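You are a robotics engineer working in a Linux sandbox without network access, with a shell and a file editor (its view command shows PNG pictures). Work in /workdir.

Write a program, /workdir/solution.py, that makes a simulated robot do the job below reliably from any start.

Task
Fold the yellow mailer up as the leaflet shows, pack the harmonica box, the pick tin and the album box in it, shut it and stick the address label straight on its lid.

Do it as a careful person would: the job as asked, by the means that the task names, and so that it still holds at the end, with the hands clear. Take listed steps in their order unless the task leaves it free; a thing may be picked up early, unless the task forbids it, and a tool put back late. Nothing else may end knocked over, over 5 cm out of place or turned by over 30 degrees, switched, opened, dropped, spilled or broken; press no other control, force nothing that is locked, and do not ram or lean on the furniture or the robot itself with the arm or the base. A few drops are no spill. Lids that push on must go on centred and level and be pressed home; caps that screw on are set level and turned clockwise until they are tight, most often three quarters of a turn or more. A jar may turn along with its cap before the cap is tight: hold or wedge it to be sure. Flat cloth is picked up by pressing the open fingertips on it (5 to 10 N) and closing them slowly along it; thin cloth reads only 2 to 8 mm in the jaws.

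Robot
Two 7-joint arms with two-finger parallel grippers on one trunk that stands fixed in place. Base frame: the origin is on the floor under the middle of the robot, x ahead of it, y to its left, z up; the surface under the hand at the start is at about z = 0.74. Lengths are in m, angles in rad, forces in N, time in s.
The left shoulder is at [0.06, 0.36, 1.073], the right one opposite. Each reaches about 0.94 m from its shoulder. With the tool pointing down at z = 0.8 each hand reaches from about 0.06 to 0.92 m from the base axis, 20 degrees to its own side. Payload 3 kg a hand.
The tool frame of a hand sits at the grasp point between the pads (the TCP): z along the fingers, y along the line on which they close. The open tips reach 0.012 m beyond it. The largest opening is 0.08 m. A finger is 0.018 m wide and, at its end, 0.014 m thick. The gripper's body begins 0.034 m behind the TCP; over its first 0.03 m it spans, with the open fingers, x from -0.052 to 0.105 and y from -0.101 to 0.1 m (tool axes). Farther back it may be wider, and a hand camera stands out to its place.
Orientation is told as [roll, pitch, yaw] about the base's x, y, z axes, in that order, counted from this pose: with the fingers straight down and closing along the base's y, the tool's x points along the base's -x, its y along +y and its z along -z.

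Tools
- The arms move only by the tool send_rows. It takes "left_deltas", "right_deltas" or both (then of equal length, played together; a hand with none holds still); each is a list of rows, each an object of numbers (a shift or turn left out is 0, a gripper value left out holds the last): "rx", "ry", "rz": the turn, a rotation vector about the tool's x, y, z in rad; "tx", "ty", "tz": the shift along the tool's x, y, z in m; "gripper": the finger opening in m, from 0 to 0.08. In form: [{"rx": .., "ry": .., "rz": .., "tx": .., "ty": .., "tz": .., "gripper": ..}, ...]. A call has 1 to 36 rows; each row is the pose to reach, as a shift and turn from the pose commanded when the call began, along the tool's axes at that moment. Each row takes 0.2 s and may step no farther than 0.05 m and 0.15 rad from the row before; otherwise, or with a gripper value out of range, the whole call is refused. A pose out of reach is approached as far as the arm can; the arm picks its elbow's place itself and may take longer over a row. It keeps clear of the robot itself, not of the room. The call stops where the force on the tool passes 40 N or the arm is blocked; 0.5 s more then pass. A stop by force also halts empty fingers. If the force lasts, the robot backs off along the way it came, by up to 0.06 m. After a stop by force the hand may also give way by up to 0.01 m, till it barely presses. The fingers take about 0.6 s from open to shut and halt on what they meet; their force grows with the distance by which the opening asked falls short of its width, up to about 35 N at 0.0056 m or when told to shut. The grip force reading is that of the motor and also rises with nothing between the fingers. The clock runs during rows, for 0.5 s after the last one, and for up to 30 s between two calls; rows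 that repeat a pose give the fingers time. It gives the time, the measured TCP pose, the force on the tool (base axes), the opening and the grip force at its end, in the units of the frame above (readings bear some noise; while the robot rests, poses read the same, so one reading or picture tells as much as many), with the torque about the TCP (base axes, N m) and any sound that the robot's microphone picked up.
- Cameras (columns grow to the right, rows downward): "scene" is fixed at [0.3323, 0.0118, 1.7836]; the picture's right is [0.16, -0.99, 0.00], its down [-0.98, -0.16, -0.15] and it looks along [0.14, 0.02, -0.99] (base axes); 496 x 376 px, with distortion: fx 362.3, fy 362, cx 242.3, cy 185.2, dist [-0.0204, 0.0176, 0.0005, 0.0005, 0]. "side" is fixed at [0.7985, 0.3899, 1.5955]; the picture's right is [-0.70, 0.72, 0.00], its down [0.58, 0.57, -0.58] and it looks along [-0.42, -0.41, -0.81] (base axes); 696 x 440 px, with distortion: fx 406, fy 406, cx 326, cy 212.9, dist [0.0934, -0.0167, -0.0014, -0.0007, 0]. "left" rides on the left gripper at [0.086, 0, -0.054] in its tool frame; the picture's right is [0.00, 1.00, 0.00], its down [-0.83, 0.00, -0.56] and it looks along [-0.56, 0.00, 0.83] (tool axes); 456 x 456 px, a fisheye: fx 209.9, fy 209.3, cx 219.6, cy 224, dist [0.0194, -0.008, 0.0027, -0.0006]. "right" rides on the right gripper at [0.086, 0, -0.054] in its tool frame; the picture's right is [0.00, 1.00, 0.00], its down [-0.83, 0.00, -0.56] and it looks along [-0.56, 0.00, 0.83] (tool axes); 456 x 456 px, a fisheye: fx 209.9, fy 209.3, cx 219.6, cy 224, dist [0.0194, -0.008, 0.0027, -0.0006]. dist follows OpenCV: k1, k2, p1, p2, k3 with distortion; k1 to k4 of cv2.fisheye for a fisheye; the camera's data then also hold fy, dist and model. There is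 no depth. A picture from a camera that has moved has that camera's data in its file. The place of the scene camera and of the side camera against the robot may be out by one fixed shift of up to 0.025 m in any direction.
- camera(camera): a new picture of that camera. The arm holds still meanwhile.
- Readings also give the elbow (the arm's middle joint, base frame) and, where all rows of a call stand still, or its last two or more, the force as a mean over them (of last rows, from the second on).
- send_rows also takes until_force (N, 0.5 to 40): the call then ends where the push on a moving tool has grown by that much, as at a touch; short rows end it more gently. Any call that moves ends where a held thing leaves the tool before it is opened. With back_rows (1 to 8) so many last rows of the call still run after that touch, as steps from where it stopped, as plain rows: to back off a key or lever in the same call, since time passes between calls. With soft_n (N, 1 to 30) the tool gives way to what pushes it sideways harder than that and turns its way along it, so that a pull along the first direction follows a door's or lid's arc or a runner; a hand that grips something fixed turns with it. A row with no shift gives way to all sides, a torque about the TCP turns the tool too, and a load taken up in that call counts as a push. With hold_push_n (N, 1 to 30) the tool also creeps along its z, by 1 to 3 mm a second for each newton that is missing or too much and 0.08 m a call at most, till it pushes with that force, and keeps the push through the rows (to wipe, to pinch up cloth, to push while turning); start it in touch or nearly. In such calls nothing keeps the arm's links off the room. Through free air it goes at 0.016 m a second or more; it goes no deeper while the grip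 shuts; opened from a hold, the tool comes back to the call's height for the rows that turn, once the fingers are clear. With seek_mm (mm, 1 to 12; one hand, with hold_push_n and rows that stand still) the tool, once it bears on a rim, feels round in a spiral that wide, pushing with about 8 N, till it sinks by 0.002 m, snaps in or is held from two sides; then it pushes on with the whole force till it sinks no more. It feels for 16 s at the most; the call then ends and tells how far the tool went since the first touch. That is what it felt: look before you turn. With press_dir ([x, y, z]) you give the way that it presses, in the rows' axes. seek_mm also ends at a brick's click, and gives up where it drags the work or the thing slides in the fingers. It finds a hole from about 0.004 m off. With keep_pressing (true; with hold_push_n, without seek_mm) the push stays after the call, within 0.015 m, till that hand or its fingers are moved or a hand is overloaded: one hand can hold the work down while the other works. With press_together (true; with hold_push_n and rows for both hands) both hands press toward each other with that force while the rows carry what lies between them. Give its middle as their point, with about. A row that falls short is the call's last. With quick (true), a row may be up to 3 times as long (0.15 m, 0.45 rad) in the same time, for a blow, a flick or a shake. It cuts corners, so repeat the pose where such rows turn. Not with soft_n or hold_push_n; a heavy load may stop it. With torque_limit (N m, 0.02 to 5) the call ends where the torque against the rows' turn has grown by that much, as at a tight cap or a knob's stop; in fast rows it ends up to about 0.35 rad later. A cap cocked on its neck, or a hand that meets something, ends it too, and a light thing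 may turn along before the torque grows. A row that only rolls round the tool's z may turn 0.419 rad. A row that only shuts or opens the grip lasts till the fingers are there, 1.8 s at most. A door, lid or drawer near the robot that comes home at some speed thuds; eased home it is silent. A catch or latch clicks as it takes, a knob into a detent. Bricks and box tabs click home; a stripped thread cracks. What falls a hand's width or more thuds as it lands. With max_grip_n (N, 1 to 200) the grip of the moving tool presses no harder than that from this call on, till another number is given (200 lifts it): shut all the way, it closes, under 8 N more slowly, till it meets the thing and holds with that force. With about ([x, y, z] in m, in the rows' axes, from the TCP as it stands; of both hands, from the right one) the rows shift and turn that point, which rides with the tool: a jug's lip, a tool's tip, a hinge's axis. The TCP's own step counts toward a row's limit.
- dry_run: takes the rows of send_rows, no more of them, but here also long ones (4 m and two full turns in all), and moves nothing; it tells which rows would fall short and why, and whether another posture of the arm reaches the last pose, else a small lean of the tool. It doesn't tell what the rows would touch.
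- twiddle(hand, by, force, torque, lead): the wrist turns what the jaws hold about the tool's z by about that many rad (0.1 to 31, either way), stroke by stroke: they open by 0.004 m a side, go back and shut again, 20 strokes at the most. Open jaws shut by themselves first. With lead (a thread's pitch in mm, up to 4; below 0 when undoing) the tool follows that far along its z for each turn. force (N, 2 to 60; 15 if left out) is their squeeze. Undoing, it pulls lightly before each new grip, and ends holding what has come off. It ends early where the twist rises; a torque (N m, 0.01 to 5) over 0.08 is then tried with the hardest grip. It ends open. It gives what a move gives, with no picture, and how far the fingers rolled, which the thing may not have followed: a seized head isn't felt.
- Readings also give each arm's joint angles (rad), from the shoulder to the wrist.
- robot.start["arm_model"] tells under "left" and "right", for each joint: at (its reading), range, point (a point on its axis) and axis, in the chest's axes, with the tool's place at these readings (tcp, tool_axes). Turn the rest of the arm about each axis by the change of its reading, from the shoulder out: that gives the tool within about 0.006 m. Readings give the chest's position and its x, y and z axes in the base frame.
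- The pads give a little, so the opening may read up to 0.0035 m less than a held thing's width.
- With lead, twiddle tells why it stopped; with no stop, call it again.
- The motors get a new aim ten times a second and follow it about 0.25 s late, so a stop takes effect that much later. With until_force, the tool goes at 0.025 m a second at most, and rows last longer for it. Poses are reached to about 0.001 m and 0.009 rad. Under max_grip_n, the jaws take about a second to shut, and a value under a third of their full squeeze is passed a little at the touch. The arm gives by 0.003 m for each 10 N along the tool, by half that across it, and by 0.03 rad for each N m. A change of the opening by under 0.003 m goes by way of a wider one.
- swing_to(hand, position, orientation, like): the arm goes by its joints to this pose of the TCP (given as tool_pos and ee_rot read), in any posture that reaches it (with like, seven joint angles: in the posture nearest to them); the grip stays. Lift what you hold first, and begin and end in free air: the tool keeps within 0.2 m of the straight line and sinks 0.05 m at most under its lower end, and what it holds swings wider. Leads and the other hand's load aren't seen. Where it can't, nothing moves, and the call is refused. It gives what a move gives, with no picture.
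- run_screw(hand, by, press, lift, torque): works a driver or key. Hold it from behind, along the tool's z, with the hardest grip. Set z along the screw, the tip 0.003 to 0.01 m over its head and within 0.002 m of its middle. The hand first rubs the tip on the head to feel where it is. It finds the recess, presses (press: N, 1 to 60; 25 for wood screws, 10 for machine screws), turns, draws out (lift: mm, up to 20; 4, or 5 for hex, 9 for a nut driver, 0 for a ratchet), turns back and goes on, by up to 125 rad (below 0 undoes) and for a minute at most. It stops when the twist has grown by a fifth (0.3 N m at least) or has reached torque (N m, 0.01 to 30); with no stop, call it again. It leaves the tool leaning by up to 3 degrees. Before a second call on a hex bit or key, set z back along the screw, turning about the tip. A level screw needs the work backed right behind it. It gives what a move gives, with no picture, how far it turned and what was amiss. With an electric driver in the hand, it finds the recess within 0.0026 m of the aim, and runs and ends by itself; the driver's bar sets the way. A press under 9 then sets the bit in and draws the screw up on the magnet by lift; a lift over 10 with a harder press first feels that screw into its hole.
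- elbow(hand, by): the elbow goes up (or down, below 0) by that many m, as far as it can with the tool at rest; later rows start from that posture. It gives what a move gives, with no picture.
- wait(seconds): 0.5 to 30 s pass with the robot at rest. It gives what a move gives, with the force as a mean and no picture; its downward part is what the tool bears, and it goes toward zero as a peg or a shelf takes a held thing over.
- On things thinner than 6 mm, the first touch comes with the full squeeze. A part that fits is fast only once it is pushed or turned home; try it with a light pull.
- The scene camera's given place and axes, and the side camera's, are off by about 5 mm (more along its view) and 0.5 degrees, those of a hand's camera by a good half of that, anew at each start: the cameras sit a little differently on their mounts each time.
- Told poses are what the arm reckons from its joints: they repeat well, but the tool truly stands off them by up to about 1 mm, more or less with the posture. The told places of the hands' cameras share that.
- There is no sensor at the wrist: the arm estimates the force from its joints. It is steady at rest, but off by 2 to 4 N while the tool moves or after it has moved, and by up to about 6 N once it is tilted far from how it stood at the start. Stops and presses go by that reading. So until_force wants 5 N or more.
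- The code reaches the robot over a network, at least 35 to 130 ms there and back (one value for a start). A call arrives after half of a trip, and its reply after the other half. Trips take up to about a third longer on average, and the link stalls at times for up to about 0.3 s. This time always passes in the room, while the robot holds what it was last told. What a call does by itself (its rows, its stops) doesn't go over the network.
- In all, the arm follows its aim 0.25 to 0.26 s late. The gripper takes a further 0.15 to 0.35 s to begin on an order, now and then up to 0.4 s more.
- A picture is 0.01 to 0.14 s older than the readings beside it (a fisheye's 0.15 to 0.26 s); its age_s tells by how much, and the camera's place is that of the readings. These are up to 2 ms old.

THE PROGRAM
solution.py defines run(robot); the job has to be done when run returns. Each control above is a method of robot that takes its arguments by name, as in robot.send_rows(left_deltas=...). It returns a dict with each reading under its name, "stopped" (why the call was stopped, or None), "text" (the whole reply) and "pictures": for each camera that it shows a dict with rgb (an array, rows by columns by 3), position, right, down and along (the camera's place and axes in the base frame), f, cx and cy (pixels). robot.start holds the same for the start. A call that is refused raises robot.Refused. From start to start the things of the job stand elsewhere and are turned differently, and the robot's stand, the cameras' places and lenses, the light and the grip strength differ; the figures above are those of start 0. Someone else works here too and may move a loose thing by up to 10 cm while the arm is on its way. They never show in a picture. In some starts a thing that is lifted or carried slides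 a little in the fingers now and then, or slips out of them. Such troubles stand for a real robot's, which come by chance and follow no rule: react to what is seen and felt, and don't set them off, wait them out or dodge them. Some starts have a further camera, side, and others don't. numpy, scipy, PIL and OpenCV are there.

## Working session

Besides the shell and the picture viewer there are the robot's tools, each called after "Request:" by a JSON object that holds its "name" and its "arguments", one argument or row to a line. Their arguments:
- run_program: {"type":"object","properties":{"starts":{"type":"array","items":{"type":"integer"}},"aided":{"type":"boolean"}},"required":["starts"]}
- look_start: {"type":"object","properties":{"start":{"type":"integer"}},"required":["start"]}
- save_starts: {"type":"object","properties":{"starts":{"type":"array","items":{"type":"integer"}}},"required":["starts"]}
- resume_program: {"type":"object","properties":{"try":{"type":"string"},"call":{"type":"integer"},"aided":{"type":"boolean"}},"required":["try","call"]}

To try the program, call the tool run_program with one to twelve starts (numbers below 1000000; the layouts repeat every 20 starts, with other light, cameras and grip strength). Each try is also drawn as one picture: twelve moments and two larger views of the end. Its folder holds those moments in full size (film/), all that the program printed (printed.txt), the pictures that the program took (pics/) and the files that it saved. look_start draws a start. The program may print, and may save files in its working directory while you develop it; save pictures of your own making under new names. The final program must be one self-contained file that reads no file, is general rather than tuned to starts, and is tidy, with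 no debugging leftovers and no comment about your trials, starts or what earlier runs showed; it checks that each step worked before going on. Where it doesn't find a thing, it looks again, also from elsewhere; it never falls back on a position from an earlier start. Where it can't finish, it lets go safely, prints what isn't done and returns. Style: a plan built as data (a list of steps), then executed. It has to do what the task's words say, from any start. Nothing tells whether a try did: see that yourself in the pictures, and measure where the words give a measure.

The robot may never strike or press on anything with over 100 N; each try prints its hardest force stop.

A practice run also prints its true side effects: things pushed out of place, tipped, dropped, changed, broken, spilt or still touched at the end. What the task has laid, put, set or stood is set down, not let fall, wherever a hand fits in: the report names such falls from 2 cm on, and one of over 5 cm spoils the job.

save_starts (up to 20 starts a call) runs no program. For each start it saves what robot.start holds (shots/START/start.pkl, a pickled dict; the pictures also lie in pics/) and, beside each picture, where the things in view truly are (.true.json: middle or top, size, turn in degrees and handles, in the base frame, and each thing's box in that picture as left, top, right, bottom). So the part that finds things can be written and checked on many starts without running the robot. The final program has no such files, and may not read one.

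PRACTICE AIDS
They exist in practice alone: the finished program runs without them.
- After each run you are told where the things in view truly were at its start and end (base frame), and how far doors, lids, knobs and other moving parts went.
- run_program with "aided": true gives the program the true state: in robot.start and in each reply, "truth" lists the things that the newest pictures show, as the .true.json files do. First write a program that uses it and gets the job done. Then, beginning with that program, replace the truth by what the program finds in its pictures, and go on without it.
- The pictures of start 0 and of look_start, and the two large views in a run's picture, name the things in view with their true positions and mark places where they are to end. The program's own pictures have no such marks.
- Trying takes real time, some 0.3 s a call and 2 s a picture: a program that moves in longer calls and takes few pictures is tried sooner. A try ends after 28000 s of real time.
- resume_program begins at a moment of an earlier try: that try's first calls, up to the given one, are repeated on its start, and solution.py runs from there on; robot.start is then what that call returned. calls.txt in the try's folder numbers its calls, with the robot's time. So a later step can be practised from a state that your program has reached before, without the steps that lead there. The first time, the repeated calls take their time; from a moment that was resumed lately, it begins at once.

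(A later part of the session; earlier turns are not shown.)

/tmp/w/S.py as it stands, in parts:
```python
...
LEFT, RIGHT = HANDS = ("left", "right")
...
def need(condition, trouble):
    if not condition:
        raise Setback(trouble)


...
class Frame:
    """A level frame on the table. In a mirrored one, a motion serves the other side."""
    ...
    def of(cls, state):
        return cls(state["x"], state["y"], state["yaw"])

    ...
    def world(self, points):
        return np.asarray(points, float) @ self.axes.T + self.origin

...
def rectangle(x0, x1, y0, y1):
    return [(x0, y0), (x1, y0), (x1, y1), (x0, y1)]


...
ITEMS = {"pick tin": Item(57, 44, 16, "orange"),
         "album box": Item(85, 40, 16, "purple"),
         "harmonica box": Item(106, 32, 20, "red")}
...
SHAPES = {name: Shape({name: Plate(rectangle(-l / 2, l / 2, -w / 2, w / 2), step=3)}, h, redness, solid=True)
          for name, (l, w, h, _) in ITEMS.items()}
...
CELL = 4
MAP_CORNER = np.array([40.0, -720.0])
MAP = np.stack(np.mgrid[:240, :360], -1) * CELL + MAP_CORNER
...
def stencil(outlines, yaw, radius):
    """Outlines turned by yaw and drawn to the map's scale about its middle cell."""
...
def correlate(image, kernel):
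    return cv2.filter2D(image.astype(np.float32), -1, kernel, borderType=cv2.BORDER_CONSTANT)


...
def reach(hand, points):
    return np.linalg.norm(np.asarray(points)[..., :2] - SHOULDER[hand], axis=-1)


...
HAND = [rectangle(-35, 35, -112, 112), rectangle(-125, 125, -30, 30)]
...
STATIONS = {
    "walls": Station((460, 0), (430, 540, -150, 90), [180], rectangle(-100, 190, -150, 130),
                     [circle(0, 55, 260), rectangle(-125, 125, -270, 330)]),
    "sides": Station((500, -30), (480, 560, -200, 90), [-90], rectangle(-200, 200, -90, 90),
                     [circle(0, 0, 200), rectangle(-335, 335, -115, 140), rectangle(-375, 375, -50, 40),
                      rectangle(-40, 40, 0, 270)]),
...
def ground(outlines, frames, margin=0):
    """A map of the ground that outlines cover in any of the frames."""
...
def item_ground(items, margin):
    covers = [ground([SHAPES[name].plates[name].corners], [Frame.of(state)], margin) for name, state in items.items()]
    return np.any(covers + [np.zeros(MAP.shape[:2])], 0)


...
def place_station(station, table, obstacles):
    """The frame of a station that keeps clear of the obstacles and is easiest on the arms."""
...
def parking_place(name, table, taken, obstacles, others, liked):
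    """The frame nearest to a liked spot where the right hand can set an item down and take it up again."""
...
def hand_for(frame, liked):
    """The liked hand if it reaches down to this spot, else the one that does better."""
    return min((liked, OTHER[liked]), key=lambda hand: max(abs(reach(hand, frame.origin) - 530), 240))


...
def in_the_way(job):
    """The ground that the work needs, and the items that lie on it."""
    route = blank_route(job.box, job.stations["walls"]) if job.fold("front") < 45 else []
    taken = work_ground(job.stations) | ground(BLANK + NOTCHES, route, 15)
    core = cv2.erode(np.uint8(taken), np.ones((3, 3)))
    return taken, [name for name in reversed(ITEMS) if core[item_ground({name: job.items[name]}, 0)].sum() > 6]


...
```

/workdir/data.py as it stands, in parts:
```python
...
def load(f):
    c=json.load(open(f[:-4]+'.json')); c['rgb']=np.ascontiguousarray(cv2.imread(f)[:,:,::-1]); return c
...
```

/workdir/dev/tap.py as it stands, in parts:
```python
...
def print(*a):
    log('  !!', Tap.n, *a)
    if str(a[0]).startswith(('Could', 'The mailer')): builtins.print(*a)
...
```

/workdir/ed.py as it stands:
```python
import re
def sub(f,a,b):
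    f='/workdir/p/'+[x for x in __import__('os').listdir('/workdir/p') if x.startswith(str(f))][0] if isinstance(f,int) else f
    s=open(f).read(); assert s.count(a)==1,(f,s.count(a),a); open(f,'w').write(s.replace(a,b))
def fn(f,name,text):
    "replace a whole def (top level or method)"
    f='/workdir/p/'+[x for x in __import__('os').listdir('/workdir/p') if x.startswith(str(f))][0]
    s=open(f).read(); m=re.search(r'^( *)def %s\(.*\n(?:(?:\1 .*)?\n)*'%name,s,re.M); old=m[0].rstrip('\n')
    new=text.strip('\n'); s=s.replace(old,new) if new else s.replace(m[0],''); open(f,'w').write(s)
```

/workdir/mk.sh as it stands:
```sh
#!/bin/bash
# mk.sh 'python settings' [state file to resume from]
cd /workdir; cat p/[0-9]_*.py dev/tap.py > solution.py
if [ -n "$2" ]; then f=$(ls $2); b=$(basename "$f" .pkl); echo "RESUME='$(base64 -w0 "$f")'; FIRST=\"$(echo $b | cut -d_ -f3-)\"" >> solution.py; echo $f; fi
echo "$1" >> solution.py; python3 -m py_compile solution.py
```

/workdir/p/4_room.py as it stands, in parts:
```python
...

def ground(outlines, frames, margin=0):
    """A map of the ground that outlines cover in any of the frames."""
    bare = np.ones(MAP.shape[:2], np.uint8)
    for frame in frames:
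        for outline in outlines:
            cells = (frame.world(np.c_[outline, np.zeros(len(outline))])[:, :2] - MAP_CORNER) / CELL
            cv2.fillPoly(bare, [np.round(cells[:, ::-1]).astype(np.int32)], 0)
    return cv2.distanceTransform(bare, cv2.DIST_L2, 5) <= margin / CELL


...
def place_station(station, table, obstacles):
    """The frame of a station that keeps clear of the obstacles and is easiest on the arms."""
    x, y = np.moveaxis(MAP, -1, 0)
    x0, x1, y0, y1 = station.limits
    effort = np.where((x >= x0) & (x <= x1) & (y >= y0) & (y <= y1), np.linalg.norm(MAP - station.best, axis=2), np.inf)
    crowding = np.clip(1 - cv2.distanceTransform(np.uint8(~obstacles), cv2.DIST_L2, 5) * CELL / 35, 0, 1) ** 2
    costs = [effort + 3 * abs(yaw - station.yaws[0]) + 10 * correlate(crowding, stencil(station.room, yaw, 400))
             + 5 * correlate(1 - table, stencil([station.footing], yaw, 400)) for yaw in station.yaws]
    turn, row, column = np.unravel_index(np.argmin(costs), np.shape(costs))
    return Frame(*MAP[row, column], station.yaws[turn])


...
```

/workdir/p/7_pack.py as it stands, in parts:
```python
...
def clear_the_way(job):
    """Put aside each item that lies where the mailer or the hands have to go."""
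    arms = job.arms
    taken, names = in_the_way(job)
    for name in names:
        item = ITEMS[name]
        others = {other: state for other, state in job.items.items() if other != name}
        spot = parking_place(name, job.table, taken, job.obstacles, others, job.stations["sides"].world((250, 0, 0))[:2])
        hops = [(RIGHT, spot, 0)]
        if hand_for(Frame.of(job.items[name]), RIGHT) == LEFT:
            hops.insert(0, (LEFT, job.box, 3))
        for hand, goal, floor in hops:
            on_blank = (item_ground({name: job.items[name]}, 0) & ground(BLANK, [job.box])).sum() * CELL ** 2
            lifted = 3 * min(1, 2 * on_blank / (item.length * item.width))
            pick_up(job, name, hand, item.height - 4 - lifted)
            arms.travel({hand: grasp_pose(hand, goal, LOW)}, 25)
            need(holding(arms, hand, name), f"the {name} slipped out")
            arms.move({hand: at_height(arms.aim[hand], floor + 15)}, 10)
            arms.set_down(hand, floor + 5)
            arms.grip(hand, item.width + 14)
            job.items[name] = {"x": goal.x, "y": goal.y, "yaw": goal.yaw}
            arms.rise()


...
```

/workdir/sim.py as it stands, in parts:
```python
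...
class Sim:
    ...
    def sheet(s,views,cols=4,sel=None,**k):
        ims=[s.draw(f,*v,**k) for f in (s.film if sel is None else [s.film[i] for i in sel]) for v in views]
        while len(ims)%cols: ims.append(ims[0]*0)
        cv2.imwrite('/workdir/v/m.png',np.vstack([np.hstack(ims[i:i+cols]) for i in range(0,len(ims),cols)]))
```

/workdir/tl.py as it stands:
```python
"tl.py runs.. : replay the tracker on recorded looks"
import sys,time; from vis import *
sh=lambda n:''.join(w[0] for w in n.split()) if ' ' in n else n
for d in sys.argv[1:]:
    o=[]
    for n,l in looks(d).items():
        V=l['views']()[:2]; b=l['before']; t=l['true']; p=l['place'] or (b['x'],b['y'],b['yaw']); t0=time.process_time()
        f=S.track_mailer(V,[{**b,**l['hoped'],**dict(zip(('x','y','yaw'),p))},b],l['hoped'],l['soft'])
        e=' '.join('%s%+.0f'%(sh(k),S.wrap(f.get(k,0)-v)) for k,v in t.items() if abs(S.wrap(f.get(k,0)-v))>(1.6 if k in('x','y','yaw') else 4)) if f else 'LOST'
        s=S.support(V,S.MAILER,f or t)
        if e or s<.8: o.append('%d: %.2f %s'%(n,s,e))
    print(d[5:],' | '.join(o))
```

```bash
cd /workdir; sed -i "s/        f=S.track_mailer/        if len(V)<2: continue\n        f=S.track_mailer/" tl.py; (timeout 900 python3 tl.py runs/032_start1{00,01,05,10,14,19} > /tmp/w/tl.txt 2>&1 &); cat > pk.py <<'E'
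"pk.py : parking maps of all layouts"
import sys,pickle; from vis import *
seen=pickle.load(open('/tmp/w/seen.pkl','rb')); cal=pickle.load(open('/tmp/w/cal.pkl','rb')); ims=[]; tags=[]
class J: pass
for L in range(20):
    tb,it,lb,ob=seen[L]; j=J(); j.items=dict(it); j.box=S.Frame.of(cal[L][1]); j.fold=lambda n:0; j.stations={k:S.place_station(v,tb,ob) for k,v in S.STATIONS.items()}
    taken,names=S.in_the_way(j); im=np.zeros((*tb.shape,3),np.uint8); im[tb>0]=90; im[(tb>0)&(abs(S.reach('right',S.MAP)-525)<235)]=140; im[taken]//=2; im[S.ground(S.BLANK,[j.box])]=(0,110,110); im[ob]=(200,0,0); im[S.item_ground(it,0)]=(0,0,160); tag=str(L)
    for n in names:
        try: s=S.parking_place(n,tb,taken,ob,{k:v for k,v in j.items.items() if k!=n},j.stations['sides'].world((250,0,0))[:2]); j.items[n]=dict(x=s.x,y=s.y,yaw=s.yaw)
        except S.Setback: tag+=' NO '+n[:4]
    im[S.item_ground(j.items,0)]=(0,255,0); ims.append(np.ascontiguousarray(im[225:35:-1,320:30:-1])); tags.append(tag)
sheet(ims,5,tags); print([t for t in tags if 'NO' in t])
E
python3 pk.py
```

```text
['18 NO pick']
```

View /workdir/v/m.png

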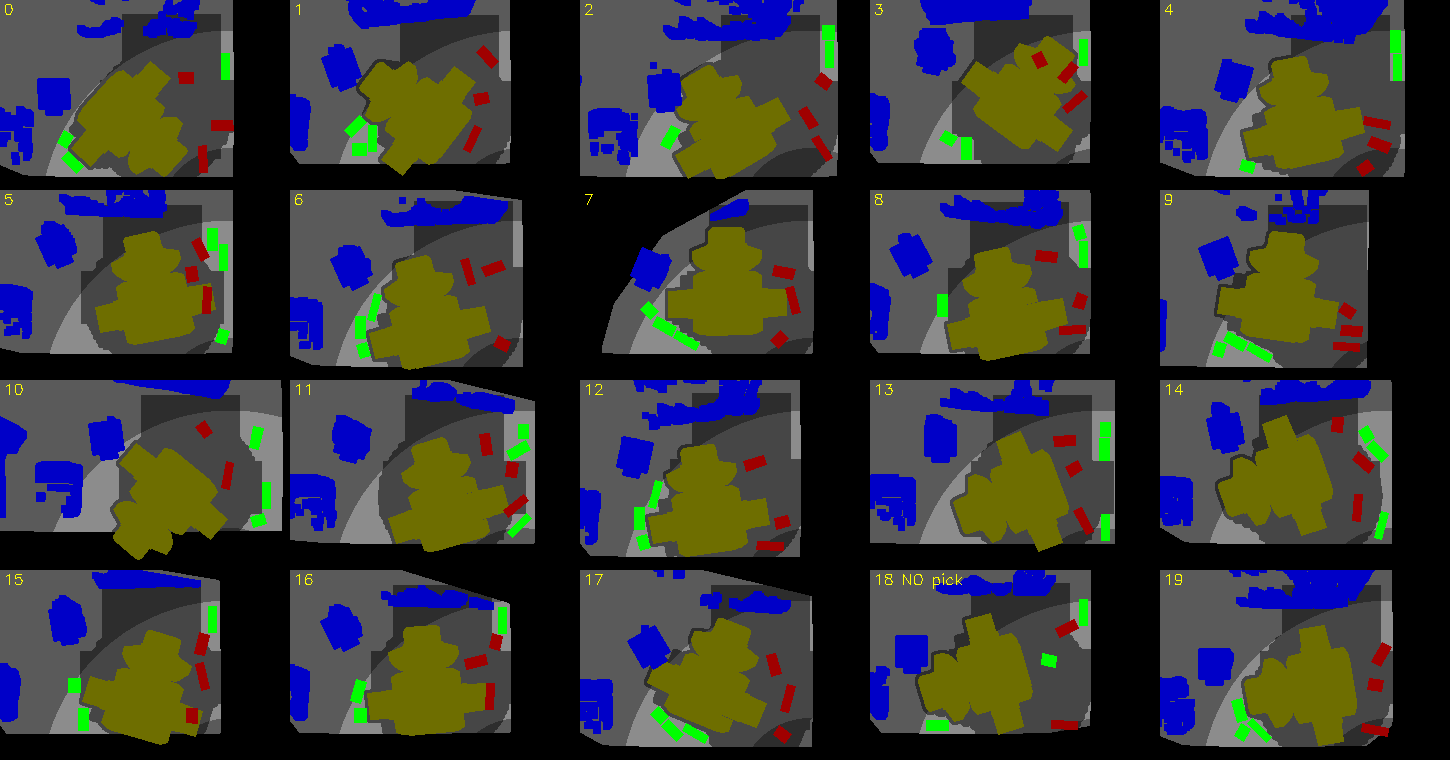

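```bash
cd /workdir; cat > /tmp/w/e.py <<'E'
import sys; sys.path.insert(0,'/workdir')
from ed import *
fn(4,'parking_place','''def open_way(obstacles, point, margin):
    """A map of the spots from which a straight line to a point keeps clear of the obstacles."""
    cells = np.int32((np.linspace(MAP, point[:2], 16)[:-3] - MAP_CORNER) / CELL)
    return clearance(obstacles)[cells[..., 0], cells[..., 1]].min(0) > margin


def parking_place(name, table, taken, obstacles, others, station):
    """A frame where an item can wait, best to the station's right and in the right hand's reach."""
    length, width = ITEMS[name][:2]
    body = [SHAPES[name].plates[name].corners]
    fingers = [rectangle(-14, 14, -width / 2 - 30, width / 2 + 30)]
    jaws = [rectangle(-14, 14, -52, 52)]
    occupied = item_ground(others, 6)
    barred = (cv2.erode(table, np.ones((7, 7))) == 0) | taken | occupied | ground(jaws, map(Frame.of, others.values()))
    effort = (np.linalg.norm(MAP - station.world((250, 0, 0))[:2], axis=2)
              + np.select([np.abs(reach(hand, MAP) - 525) < 235 for hand in (RIGHT, LEFT)], [0, 500], np.inf)
              + 1e4 * ~open_way(obstacles, station.world((-150, 0, 0)), length / 2 + 15))
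    yaws = range(180, 360, 15)
    costs = [effort + 1e4 * sum(correlate(image, stencil(outlines, yaw, 140)) for image, outlines in
                                ((barred, body), (occupied, fingers), (obstacles, HAND))) for yaw in yaws]
    turn, row, column = np.unravel_index(np.argmin(costs), np.shape(costs))
    need(costs[turn][row, column] < 5e3, f"there is no room to put the {name} aside")
    return Frame(*MAP[row, column], yaws[turn])
''')
sub(4,'''def ground(outlines''','''def clearance(mask):
    """A map of the distance to the nearest marked cell."""
    return cv2.distanceTransform(np.uint8(mask == 0), cv2.DIST_L2, 5).clip(0, 500) * CELL


def ground(outlines''')
sub(4,'bare = np.ones(MAP.shape[:2], np.uint8)','covered = np.zeros(MAP.shape[:2], np.uint8)')
sub(4,'cv2.fillPoly(bare, [np.round(cells[:, ::-1]).astype(np.int32)], 0)','cv2.fillPoly(covered, [np.round(cells[:, ::-1]).astype(np.int32)], 1)')
sub(4,'cv2.distanceTransform(bare, cv2.DIST_L2, 5) <= margin / CELL','clearance(covered) <= margin')
sub(4,'cv2.distanceTransform(np.uint8(~obstacles), cv2.DIST_L2, 5) * CELL / 35','clearance(obstacles) / 35')
sub(7,'''job.stations["sides"].world((250, 0, 0))[:2])
        hops = [(RIGHT, spot, 0)]
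        if hand_for(Frame.of(job.items[name]), RIGHT) == LEFT:
            hops.insert(0, (LEFT, job.box, 3))
        for hand, goal, floor in hops:''','''job.stations["sides"])
        first = hand_for(Frame.of(job.items[name]), hand_for(spot, RIGHT))
        last = hand_for(spot, first)
        for hand, goal, floor in [(first, job.box, 3)] * (first != last) + [(last, spot, 0)]:''')
sub(7,'Put aside each item that lies where the mailer or the hands have to go.','Put aside each item that is in the way; to change hands, it is set down on the blank.')
sub('pk.py',"j.stations['sides'].world((250,0,0))[:2]","j.stations['sides']")
E
python3 /tmp/w/e.py; python3 pk.py; python3 - <<'E'
import cv2; im=cv2.imread('/workdir/v/m.png'); h,w=im.shape[:2]; cv2.imwrite('/workdir/v/m.png',im[3*h//4:,2*w//5:])
E
cut -c1-420 /tmp/w/tl.txt
```

```text
[]
```

View /workdir/v/m.png

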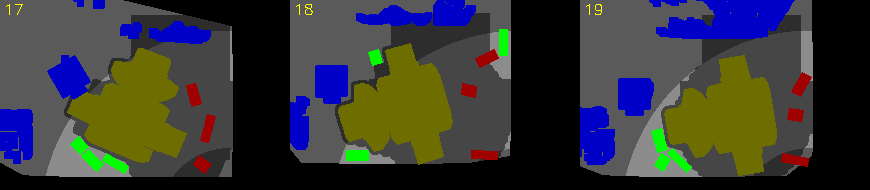

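```bash
cd /workdir; ./mk.sh 'USE_TRUTH=False'; cut -c1-420 /tmp/w/tl.txt
```

```text
(no output)
```

Request:
{"name": "run_program", "arguments": {
  "starts": [300,301,303,305,306,308,309,310,315,316,317,318],
  "aided": true
}}

```text
start 300: the program ran to its end; ended at 1133 s after 482 calls; force stops 0; side effects: order label is still touched; picture: runs/035_start300/film.png
truly, at the start (base frame, m): yellow mailer middle [0.486, 0.079, 0.742], turned 138.0 degrees; harmonica box middle [0.305, -0.247, 0.75], turned 3.0 degrees; yellow mailer inside top [0.483, 0.076, 0.743], turned 138.0 degrees; pick tin middle [0.629, -0.18, 0.748], turned 91.0 degrees; album box middle [0.439, -0.325, 0.748], turned 93.0 degrees; address label middle [0.527, 0.345, 0.815], turned -90.0 degrees; yellow mailer right front ear middle [0.465, 0.22, 0.742], turned to -0.0 degrees (shut 90.0, open 0.0); label feeder middle [0.566, 0.345, 0.777], turned -90.0 degrees; yellow mailer right outer wall middle [0.394, 0.162, 0.742], turned to 0.0 degrees (shut 90.0, open 0.0); yellow mailer front wall middle [0.548, 0.147, 0.742], turned to -0.0 degrees (shut 90.0, open 0.0); yellow mailer right wall top middle [0.365, 0.188, 0.742], turned to -0.0 degrees (shut 90.0, open 0.0); yellow mailer right inner wall middle [0.337, 0.214, 0.742], turned to -0.0 degrees (shut 90.0, open 0.0); yellow mailer left inner wall middle [0.635, -0.056, 0.742], turned to -0.0 degrees (shut 90.0, open 0.0); yellow mailer left lid wing middle [0.44, -0.125, 0.742], turned to -0.0 degrees (shut 90.0, open 0.0); yellow mailer left back ear middle [0.507, -0.062, 0.742], turned to -0.0 degrees (shut 90.0, open 0.0); yellow mailer right back ear middle [0.344, 0.086, 0.742], turned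 to -0.0 degrees (shut 90.0, open 0.0)
truly, at the end (base frame, m): yellow mailer middle [0.473, -0.035, 0.741], turned -178.0 degrees; harmonica box middle [0.471, -0.038, 0.769], turned 1.0 degrees; yellow mailer inside top [0.473, -0.039, 0.743], turned -178.0 degrees; pick tin middle [0.448, -0.038, 0.751], turned 92.0 degrees; album box middle [0.498, -0.035, 0.751], turned -88.0 degrees; address label middle [0.49, 0.344, 1.042], turned -90.0 degrees; label feeder middle [0.566, 0.345, 0.777], turned -90.0 degrees; folded blue t-shirt middle [0.4, 0.51, 0.771], turned -89.0 degrees; folded blue t-shirt middle [0.41, 0.514, 0.75], turned -91.0 degrees; yellow mailer front wall middle [0.472, 0.022, 0.777], turned to 90.3 degrees (shut 90.0, open 0.0); yellow mailer tuck flap middle [0.472, 0.018, 0.776], turned to 86.4 degrees (shut 90.0, open 0.0)
truly, parts that move: yellow mailer right front ear turns from 90 (shut) to 0 (open) degrees: -0 at the start, -48.4 to 160.5 on the way, 89.5 at the end; yellow mailer right outer wall turns from 90 (shut) to 0 (open) degrees: 0 at the start, -1.6 to 90.4 on the way, 89.6 at the end; yellow mailer front wall turns from 90 (shut) to 0 (open) degrees: -0 at the start, -0 to 153.7 on the way, 90.3 at the end; yellow mailer right wall top turns from 90 (shut) to 0 (open) degrees: -0 at the start, -0.8 to 90.7 on the way, 88.7 at the end; yellow mailer right inner wall turns from 90 (shut) to 0 (open) degrees: -0 at the start, -0 to 104.2 on the way, 90.7 at the end; yellow mailer left inner wall turns from 90 (shut) to 0 (open) degrees: -0 at the start, -0 to 121.6 on the way, 92.6 at the end; yellow mailer left lid wing turns from 90 (shut) to 0 (open) degrees: -0 at the start, -0 to 168.4 on the way, 98.1 at the end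; yellow mailer left back ear turns from 90 (shut) to 0 (open) degrees: -0 at the start, -7.3 to 145.5 on the way, 89.5 at the end
Could not lay the label on the lid: the mailer is lost from sight

start 301: the program ran to its end; ended at 1216 s after 506 calls; force stops 0; side effects: none; picture: runs/035_start301/film.png
truly, at the start (base frame, m): yellow mailer middle [0.459, 0.009, 0.742], turned -38.0 degrees; harmonica box middle [0.386, -0.168, 0.75], turned -25.0 degrees; yellow mailer inside top [0.461, 0.012, 0.743], turned -38.0 degrees; pick tin middle [0.546, -0.204, 0.748], turned -79.0 degrees; album box middle [0.712, -0.227, 0.748], turned 42.0 degrees; address label middle [0.636, 0.344, 0.815], turned -70.0 degrees; yellow mailer lid middle [0.571, 0.152, 0.742], turned to -0.0 degrees (shut 90.0, open 0.0); yellow mailer tuck flap middle [0.625, 0.22, 0.741], turned to 0.0 degrees (shut 90.0, open 0.0); yellow mailer right lid wing middle [0.652, 0.088, 0.742], turned to -0.0 degrees (shut 90.0, open 0.0); yellow mailer back wall middle [0.516, 0.081, 0.742], turned to -0.0 degrees (shut 90.0, open 0.0); yellow mailer left lid wing middle [0.49, 0.216, 0.742], turned to -0.0 degrees (shut 90.0, open 0.0); label feeder middle [0.672, 0.357, 0.777], turned -70.0 degrees; yellow mailer right back ear middle [0.601, 0.012, 0.742], turned to -0.0 degrees (shut 90.0, open 0.0); yellow mailer left back ear middle [0.428, 0.148, 0.742], turned to -0.0 degrees (shut 90.0, open 0.0); yellow mailer right outer wall middle [0.556, -0.068, 0.742], turned to 0.0 degrees (shut 90.0, open 0.0); leaflet middle [0.937, 0.073, 0.873], turned -83.0 degrees
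truly, at the end (base frame, m): yellow mailer middle [0.472, -0.036, 0.741], turned -180.0 degrees; harmonica box middle [0.473, -0.04, 0.769], turned -180.0 degrees; yellow mailer inside top [0.472, -0.04, 0.743], turned -180.0 degrees; pick tin middle [0.448, -0.037, 0.751], turned -90.0 degrees; album box middle [0.497, -0.037, 0.751], turned 90.0 degrees; address label middle [0.45, -0.035, 0.812], turned 180.0 degrees; yellow mailer right wall top middle [0.387, -0.036, 0.813], turned to 88.9 degrees (shut 90.0, open 0.0); yellow mailer lid middle [0.472, -0.039, 0.81], turned to 93.4 degrees (shut 90.0, open 0.0); yellow mailer front wall middle [0.472, 0.02, 0.777], turned to 90.2 degrees (shut 90.0, open 0.0); yellow mailer tuck flap middle [0.472, 0.017, 0.776], turned to 86.1 degrees (shut 90.0, open 0.0); yellow mailer right front ear middle [0.387, -0.005, 0.776], turned to 89.5 degrees (shut 90.0, open 0.0); yellow mailer right lid wing middle [0.398, -0.04, 0.784], turned to 97.7 degrees (shut 90.0, open 0.0); yellow mailer left wall top middle [0.557, -0.036, 0.813], turned to 87.6 degrees (shut 90.0, open 0.0); yellow mailer right inner wall middle [0.391, -0.036, 0.778], turned to 90.6 degrees (shut 90.0, open 0.0); yellow mailer right outer wall middle [0.383, -0.036, 0.777], turned to 89.6 degrees (shut 90.0, open 0.0); yellow mailer back wall middle [0.472, -0.093, 0.777], turned to 89.0 degrees (shut 90.0, open 0.0)
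truly, parts that move: yellow mailer lid turns from 90 (shut) to 0 (open) degrees: -0 at the start, -87.8 to 93.8 on the way, 93.4 at the end; yellow mailer tuck flap turns from 90 (shut) to 0 (open) degrees: 0 at the start, -1.3 to 112.4 on the way, 86.1 at the end; yellow mailer right lid wing turns from 90 (shut) to 0 (open) degrees: -0 at the start, -0 to 167.4 on the way, 97.7 at the end; yellow mailer back wall turns from 90 (shut) to 0 (open) degrees: -0 at the start, -0 to 140.2 on the way, 89 at the end; yellow mailer left lid wing turns from 90 (shut) to 0 (open) degrees: -0 at the start, -0 to 167.2 on the way, 97.4 at the end; yellow mailer right back ear turns from 90 (shut) to 0 (open) degrees: -0 at the start, -8.2 to 144.3 on the way, 89.5 at the end; yellow mailer left back ear turns from 90 (shut) to 0 (open) degrees: -0 at the start, -8.2 to 144.7 on the way, 89.5 at the end; yellow mailer right outer wall turns from 90 (shut) to 0 (open) degrees: 0 at the start, -1.2 to 90.4 on the way, 89.6 at the end
The mailer is folded, packed, shut and labelled.

start 303: the program ran to its end; ended at 1187 s after 502 calls; force stops 1, the hardest at 40 N; side effects: none; picture: runs/035_start303/film.png
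truly, at the start (base frame, m): yellow mailer middle [0.516, -0.026, 0.742], turned -126.0 degrees; harmonica box middle [0.535, -0.255, 0.75], turned -48.0 degrees; yellow mailer inside top [0.519, -0.028, 0.743], turned -126.0 degrees; pick tin middle [0.701, -0.116, 0.751], turned -154.0 degrees; album box middle [0.653, -0.228, 0.751], turned 143.0 degrees; address label middle [0.692, 0.309, 0.815], turned -102.0 degrees; label feeder middle [0.731, 0.301, 0.777], turned -102.0 degrees; yellow mailer left inner wall middle [0.633, 0.137, 0.741], turned to -0.0 degrees (shut 90.0, open 0.0); yellow mailer left wall top middle [0.611, 0.106, 0.741], turned to -0.0 degrees (shut 90.0, open 0.0); yellow mailer left outer wall middle [0.588, 0.075, 0.742], turned to -0.0 degrees (shut 90.0, open 0.0); yellow mailer left front ear middle [0.506, 0.116, 0.741], turned to -0.0 degrees (shut 90.0, open 0.0); yellow mailer right lid wing middle [0.604, -0.216, 0.741], turned to 0.0 degrees (shut 90.0, open 0.0); yellow mailer right back ear middle [0.525, -0.168, 0.741], turned to 0.0 degrees (shut 90.0, open 0.0); yellow mailer left back ear middle [0.654, 0.011, 0.741], turned to 0.0 degrees (shut 90.0, open 0.0); yellow mailer right inner wall middle [0.399, -0.189, 0.741], turned to 0.0 degrees (shut 90.0, open 0.0); yellow mailer right wall top middle [0.421, -0.158, 0.741], turned to -0.0 degrees (shut 90.0, open 0.0)
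truly, at the end (base frame, m): yellow mailer middle [0.474, -0.036, 0.741], turned -178.0 degrees; harmonica box middle [0.472, -0.039, 0.769], turned -178.0 degrees; yellow mailer inside top [0.474, -0.04, 0.743], turned -178.0 degrees; pick tin middle [0.448, -0.036, 0.751], turned -88.0 degrees; album box middle [0.499, -0.036, 0.751], turned 92.0 degrees; address label middle [0.452, -0.032, 0.812], turned -179.0 degrees; yellow mailer right wall top middle [0.389, -0.038, 0.813], turned to 89.2 degrees (shut 90.0, open 0.0); yellow mailer lid middle [0.474, -0.037, 0.81], turned to 92.4 degrees (shut 90.0, open 0.0); yellow mailer front wall middle [0.473, 0.021, 0.777], turned to 90.3 degrees (shut 90.0, open 0.0); yellow mailer tuck flap middle [0.473, 0.018, 0.776], turned to 87.2 degrees (shut 90.0, open 0.0); yellow mailer right front ear middle [0.388, -0.007, 0.775], turned to 89.5 degrees (shut 90.0, open 0.0); yellow mailer left wall top middle [0.559, -0.033, 0.813], turned to 86.6 degrees (shut 90.0, open 0.0); yellow mailer right lid wing middle [0.4, -0.041, 0.784], turned to 96.3 degrees (shut 90.0, open 0.0); yellow mailer right inner wall middle [0.393, -0.038, 0.778], turned to 90.2 degrees (shut 90.0, open 0.0); yellow mailer right outer wall middle [0.386, -0.038, 0.777], turned to 89.6 degrees (shut 90.0, open 0.0); yellow mailer back wall middle [0.476, -0.092, 0.777], turned to 90.1 degrees (shut 90.0, open 0.0)
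truly, parts that move: yellow mailer left inner wall turns from 90 (shut) to 0 (open) degrees: -0 at the start, -0 to 120.2 on the way, 92.7 at the end; yellow mailer left wall top turns from 90 (shut) to 0 (open) degrees: -0 at the start, -0 to 88.2 on the way, 86.6 at the end; yellow mailer left outer wall turns from 90 (shut) to 0 (open) degrees: -0 at the start, -0 to 90.4 on the way, 89.6 at the end; yellow mailer left front ear turns from 90 (shut) to 0 (open) degrees: -0 at the start, -52.6 to 158 on the way, 89.5 at the end; yellow mailer right lid wing turns from 90 (shut) to 0 (open) degrees: 0 at the start, 0 to 165.1 on the way, 96.3 at the end; yellow mailer right back ear turns from 90 (shut) to 0 (open) degrees: 0 at the start, -8.3 to 141.4 on the way, 89.5 at the end; yellow mailer left back ear turns from 90 (shut) to 0 (open) degrees: 0 at the start, -8.3 to 146.7 on the way, 89.5 at the end; yellow mailer right inner wall turns from 90 (shut) to 0 (open) degrees: 0 at the start, 0 to 108.9 on the way, 90.2 at the end
The mailer is folded, packed, shut and labelled.

start 305: the program ran to its end; ended at 1178 s after 516 calls; force stops 0; side effects: none; picture: runs/035_start305/film.png
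truly, at the start (base frame, m): yellow mailer middle [0.469, -0.06, 0.741], turned -79.0 degrees; harmonica box middle [0.501, -0.264, 0.753], turned -2.0 degrees; yellow mailer inside top [0.473, -0.059, 0.743], turned -79.0 degrees; pick tin middle [0.604, -0.207, 0.748], turned -173.0 degrees; album box middle [0.703, -0.24, 0.748], turned -152.0 degrees; address label middle [0.684, 0.32, 0.815], turned -66.0 degrees; yellow mailer left lid wing middle [0.627, 0.077, 0.741], turned to 0.0 degrees (shut 90.0, open 0.0); label feeder middle [0.719, 0.336, 0.777], turned -66.0 degrees; yellow mailer left back ear middle [0.536, 0.066, 0.741], turned to 0.0 degrees (shut 90.0, open 0.0); yellow mailer left inner wall middle [0.429, 0.137, 0.741], turned to 0.0 degrees (shut 90.0, open 0.0); yellow mailer right inner wall middle [0.508, -0.257, 0.741], turned to 0.0 degrees (shut 90.0, open 0.0); yellow mailer left wall top middle [0.437, 0.1, 0.741], turned to 0.0 degrees (shut 90.0, open 0.0); yellow mailer right wall top middle [0.501, -0.22, 0.741], turned to 0.0 degrees (shut 90.0, open 0.0); yellow mailer left outer wall middle [0.444, 0.062, 0.741], turned to -0.0 degrees (shut 90.0, open 0.0); yellow mailer right outer wall middle [0.493, -0.182, 0.741], turned to -0.0 degrees (shut 90.0, open 0.0); yellow mailer right back ear middle [0.579, -0.15, 0.741], turned to -0.0 degrees (shut 90.0, open 0.0)
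truly, at the end (base frame, m): yellow mailer middle [0.471, -0.037, 0.741], turned -179.0 degrees; harmonica box middle [0.47, -0.04, 0.769], turned 1.0 degrees; yellow mailer inside top [0.471, -0.041, 0.743], turned -179.0 degrees; pick tin middle [0.446, -0.036, 0.751], turned 91.0 degrees; album box middle [0.496, -0.036, 0.751], turned 91.0 degrees; address label middle [0.449, -0.033, 0.812], turned -179.0 degrees; yellow mailer right wall top middle [0.386, -0.038, 0.813], turned to 88.9 degrees (shut 90.0, open 0.0); yellow mailer lid middle [0.471, -0.038, 0.81], turned to 92.6 degrees (shut 90.0, open 0.0); yellow mailer front wall middle [0.471, 0.02, 0.777], turned to 90.4 degrees (shut 90.0, open 0.0); yellow mailer tuck flap middle [0.471, 0.016, 0.776], turned to 87.0 degrees (shut 90.0, open 0.0); yellow mailer right front ear middle [0.386, -0.007, 0.775], turned to 89.5 degrees (shut 90.0, open 0.0); yellow mailer right lid wing middle [0.398, -0.041, 0.784], turned to 97.2 degrees (shut 90.0, open 0.0); yellow mailer left wall top middle [0.557, -0.035, 0.813], turned to 87.8 degrees (shut 90.0, open 0.0); yellow mailer right inner wall middle [0.39, -0.038, 0.778], turned to 90.5 degrees (shut 90.0, open 0.0); yellow mailer right outer wall middle [0.383, -0.038, 0.777], turned to 89.6 degrees (shut 90.0, open 0.0); yellow mailer back wall middle [0.472, -0.093, 0.777], turned to 89.8 degrees (shut 90.0, open 0.0)
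truly, parts that move: yellow mailer left lid wing turns from 90 (shut) to 0 (open) degrees: 0 at the start, 0 to 167.3 on the way, 97.6 at the end; yellow mailer left back ear turns from 90 (shut) to 0 (open) degrees: 0 at the start, -6.6 to 146 on the way, 89.5 at the end; yellow mailer left inner wall turns from 90 (shut) to 0 (open) degrees: 0 at the start, 0 to 122.1 on the way, 91.5 at the end; yellow mailer right inner wall turns from 90 (shut) to 0 (open) degrees: 0 at the start, 0 to 101.6 on the way, 90.5 at the end; yellow mailer left wall top turns from 90 (shut) to 0 (open) degrees: 0 at the start, -0.1 to 89.3 on the way, 87.8 at the end; yellow mailer right wall top turns from 90 (shut) to 0 (open) degrees: 0 at the start, -0.7 to 90.8 on the way, 88.9 at the end; yellow mailer left outer wall turns from 90 (shut) to 0 (open) degrees: -0 at the start, -0 to 90.4 on the way, 89.6 at the end; yellow mailer right outer wall turns from 90 (shut) to 0 (open) degrees: -0 at the start, -0.4 to 90.4 on the way, 89.6 at the end
The mailer is folded, packed, shut and labelled.

start 306: the program ran to its end; ended at 1384 s after 509 calls; force stops 0; side effects: none; picture: runs/035_start306/film.png
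truly, at the start (base frame, m): yellow mailer middle [0.372, 0.004, 0.742], turned -77.0 degrees; harmonica box middle [0.613, -0.15, 0.75], turned 16.0 degrees; yellow mailer inside top [0.376, 0.004, 0.743], turned -77.0 degrees; pick tin middle [0.328, -0.285, 0.748], turned -117.0 degrees; album box middle [0.627, -0.249, 0.748], turned -71.0 degrees; address label middle [0.598, 0.3, 0.815], turned -66.0 degrees; label feeder middle [0.634, 0.316, 0.777], turned -66.0 degrees; yellow mailer left lid wing middle [0.526, 0.146, 0.742], turned to -0.0 degrees (shut 90.0, open 0.0); yellow mailer tuck flap middle [0.634, 0.065, 0.741], turned to 0.0 degrees (shut 90.0, open 0.0); yellow mailer left back ear middle [0.435, 0.131, 0.742], turned to -0.0 degrees (shut 90.0, open 0.0); yellow mailer lid middle [0.549, 0.045, 0.742], turned to -0.0 degrees (shut 90.0, open 0.0); yellow mailer back wall middle [0.462, 0.025, 0.742], turned to -0.0 degrees (shut 90.0, open 0.0); yellow mailer left outer wall middle [0.344, 0.124, 0.742], turned to 0.0 degrees (shut 90.0, open 0.0); yellow mailer left wall top middle [0.335, 0.162, 0.742], turned to -0.0 degrees (shut 90.0, open 0.0); yellow mailer left inner wall middle [0.326, 0.199, 0.742], turned to -0.0 degrees (shut 90.0, open 0.0); yellow mailer right lid wing middle [0.573, -0.056, 0.742], turned to -0.0 degrees (shut 90.0, open 0.0)
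truly, at the end (base frame, m): yellow mailer middle [0.489, -0.127, 0.741], turned -90.0 degrees; harmonica box middle [0.474, 0.223, 0.75], turned 165.0 degrees; yellow mailer inside top [0.493, -0.127, 0.743], turned -90.0 degrees; pick tin middle [0.302, 0.268, 0.748], turned 15.0 degrees; album box middle [0.392, 0.28, 0.748], turned 0.0 degrees; address label middle [0.598, 0.3, 0.815], turned -66.0 degrees; yellow mailer tuck flap middle [0.593, -0.128, 0.947], turned to -1.2 degrees (shut 90.0, open 0.0); yellow mailer left lid wing middle [0.581, -0.024, 0.86], turned to 0.0 degrees (shut 90.0, open 0.0); yellow mailer right lid wing middle [0.581, -0.231, 0.86], turned to 0.1 degrees (shut 90.0, open 0.0); yellow mailer left inner wall middle [0.489, -0.024, 0.82], turned to 68.2 degrees (shut 90.0, open 0.0); yellow mailer left wall top middle [0.489, 0.006, 0.8], turned to 32.4 degrees (shut 90.0, open 0.0); yellow mailer lid middle [0.581, -0.127, 0.861], turned to 16.6 degrees (shut 90.0, open 0.0); yellow mailer left back ear middle [0.536, -0.04, 0.783], turned to 85.1 degrees (shut 90.0, open 0.0); yellow mailer left outer wall middle [0.489, -0.016, 0.769], turned to 50.7 degrees (shut 90.0, open 0.0); yellow mailer right back ear middle [0.536, -0.216, 0.783], turned to 82.1 degrees (shut 90.0, open 0.0); yellow mailer left front ear middle [0.457, -0.043, 0.776], turned to 91.4 degrees (shut 90.0, open 0.0)
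truly, parts that move: yellow mailer left lid wing turns from 90 (shut) to 0 (open) degrees: -0 at the start, -0 to 0.1 on the way, 0 at the end; yellow mailer tuck flap turns from 90 (shut) to 0 (open) degrees: 0 at the start, -3.9 to 13.4 on the way, -1.2 at the end; yellow mailer left back ear turns from 90 (shut) to 0 (open) degrees: -0 at the start, -8 to 147 on the way, 85.1 at the end; yellow mailer lid turns from 90 (shut) to 0 (open) degrees: -0 at the start, -0.3 to 41.7 on the way, 16.6 at the end; yellow mailer back wall turns from 90 (shut) to 0 (open) degrees: -0 at the start, -0 to 140.1 on the way, 65.9 at the end; yellow mailer left outer wall turns from 90 (shut) to 0 (open) degrees: 0 at the start, 0 to 90.4 on the way, 50.7 at the end; yellow mailer left wall top turns from 90 (shut) to 0 (open) degrees: -0 at the start, -0.3 to 55.4 on the way, 32.4 at the end; yellow mailer left inner wall turns from 90 (shut) to 0 (open) degrees: -0 at the start, -0.2 to 114.1 on the way, 68.2 at the end
Could not roll the left side wall: 6 tries to roll the left side wall failed

start 308: the program ran to its end; ended at 1204 s after 511 calls; force stops 0; side effects: none; picture: runs/035_start308/film.png
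truly, at the start (base frame, m): yellow mailer middle [0.405, 0.011, 0.741], turned -77.0 degrees; harmonica box middle [0.384, -0.247, 0.75], turned 91.0 degrees; yellow mailer inside top [0.409, 0.012, 0.743], turned -77.0 degrees; pick tin middle [0.498, -0.278, 0.748], turned -19.0 degrees; album box middle [0.676, -0.143, 0.748], turned 86.0 degrees; address label middle [0.644, 0.381, 0.815], turned -63.0 degrees; yellow mailer right inner wall middle [0.451, -0.185, 0.741], turned to 0.0 degrees (shut 90.0, open 0.0); yellow mailer right wall top middle [0.442, -0.147, 0.741], turned to 0.0 degrees (shut 90.0, open 0.0); yellow mailer right back ear middle [0.519, -0.075, 0.741], turned to 0.0 degrees (shut 90.0, open 0.0); yellow mailer right outer wall middle [0.434, -0.109, 0.741], turned to -0.0 degrees (shut 90.0, open 0.0); yellow mailer right lid wing middle [0.606, -0.048, 0.741], turned to 0.0 degrees (shut 90.0, open 0.0); label feeder middle [0.679, 0.399, 0.777], turned -63.0 degrees; yellow mailer left lid wing middle [0.559, 0.153, 0.741], turned to 0.0 degrees (shut 90.0, open 0.0); yellow mailer tuck flap middle [0.668, 0.072, 0.741], turned to -0.0 degrees (shut 90.0, open 0.0); yellow mailer right front ear middle [0.342, -0.117, 0.741], turned to -0.0 degrees (shut 90.0, open 0.0); yellow mailer lid middle [0.583, 0.053, 0.741], turned to -0.0 degrees (shut 90.0, open 0.0)
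truly, at the end (base frame, m): yellow mailer middle [0.468, -0.036, 0.741], turned 180.0 degrees; harmonica box middle [0.468, -0.04, 0.769], turned 0.0 degrees; yellow mailer inside top [0.468, -0.04, 0.743], turned 180.0 degrees; pick tin middle [0.443, -0.038, 0.751], turned -90.0 degrees; album box middle [0.494, -0.035, 0.751], turned 90.0 degrees; address label middle [0.447, -0.032, 0.812], turned 179.0 degrees; yellow mailer right wall top middle [0.383, -0.036, 0.813], turned to 89.1 degrees (shut 90.0, open 0.0); yellow mailer lid middle [0.468, -0.04, 0.81], turned to 94.1 degrees (shut 90.0, open 0.0); yellow mailer front wall middle [0.469, 0.02, 0.777], turned to 90.4 degrees (shut 90.0, open 0.0); yellow mailer tuck flap middle [0.469, 0.016, 0.776], turned to 85.3 degrees (shut 90.0, open 0.0); yellow mailer right front ear middle [0.383, -0.005, 0.775], turned to 89.5 degrees (shut 90.0, open 0.0); yellow mailer right lid wing middle [0.395, -0.041, 0.784], turned to 97.3 degrees (shut 90.0, open 0.0); yellow mailer left wall top middle [0.554, -0.036, 0.813], turned to 87.5 degrees (shut 90.0, open 0.0); yellow mailer right inner wall middle [0.387, -0.036, 0.778], turned to 90.3 degrees (shut 90.0, open 0.0); yellow mailer right outer wall middle [0.38, -0.036, 0.777], turned to 89.6 degrees (shut 90.0, open 0.0); yellow mailer back wall middle [0.468, -0.094, 0.777], turned to 88.3 degrees (shut 90.0, open 0.0)
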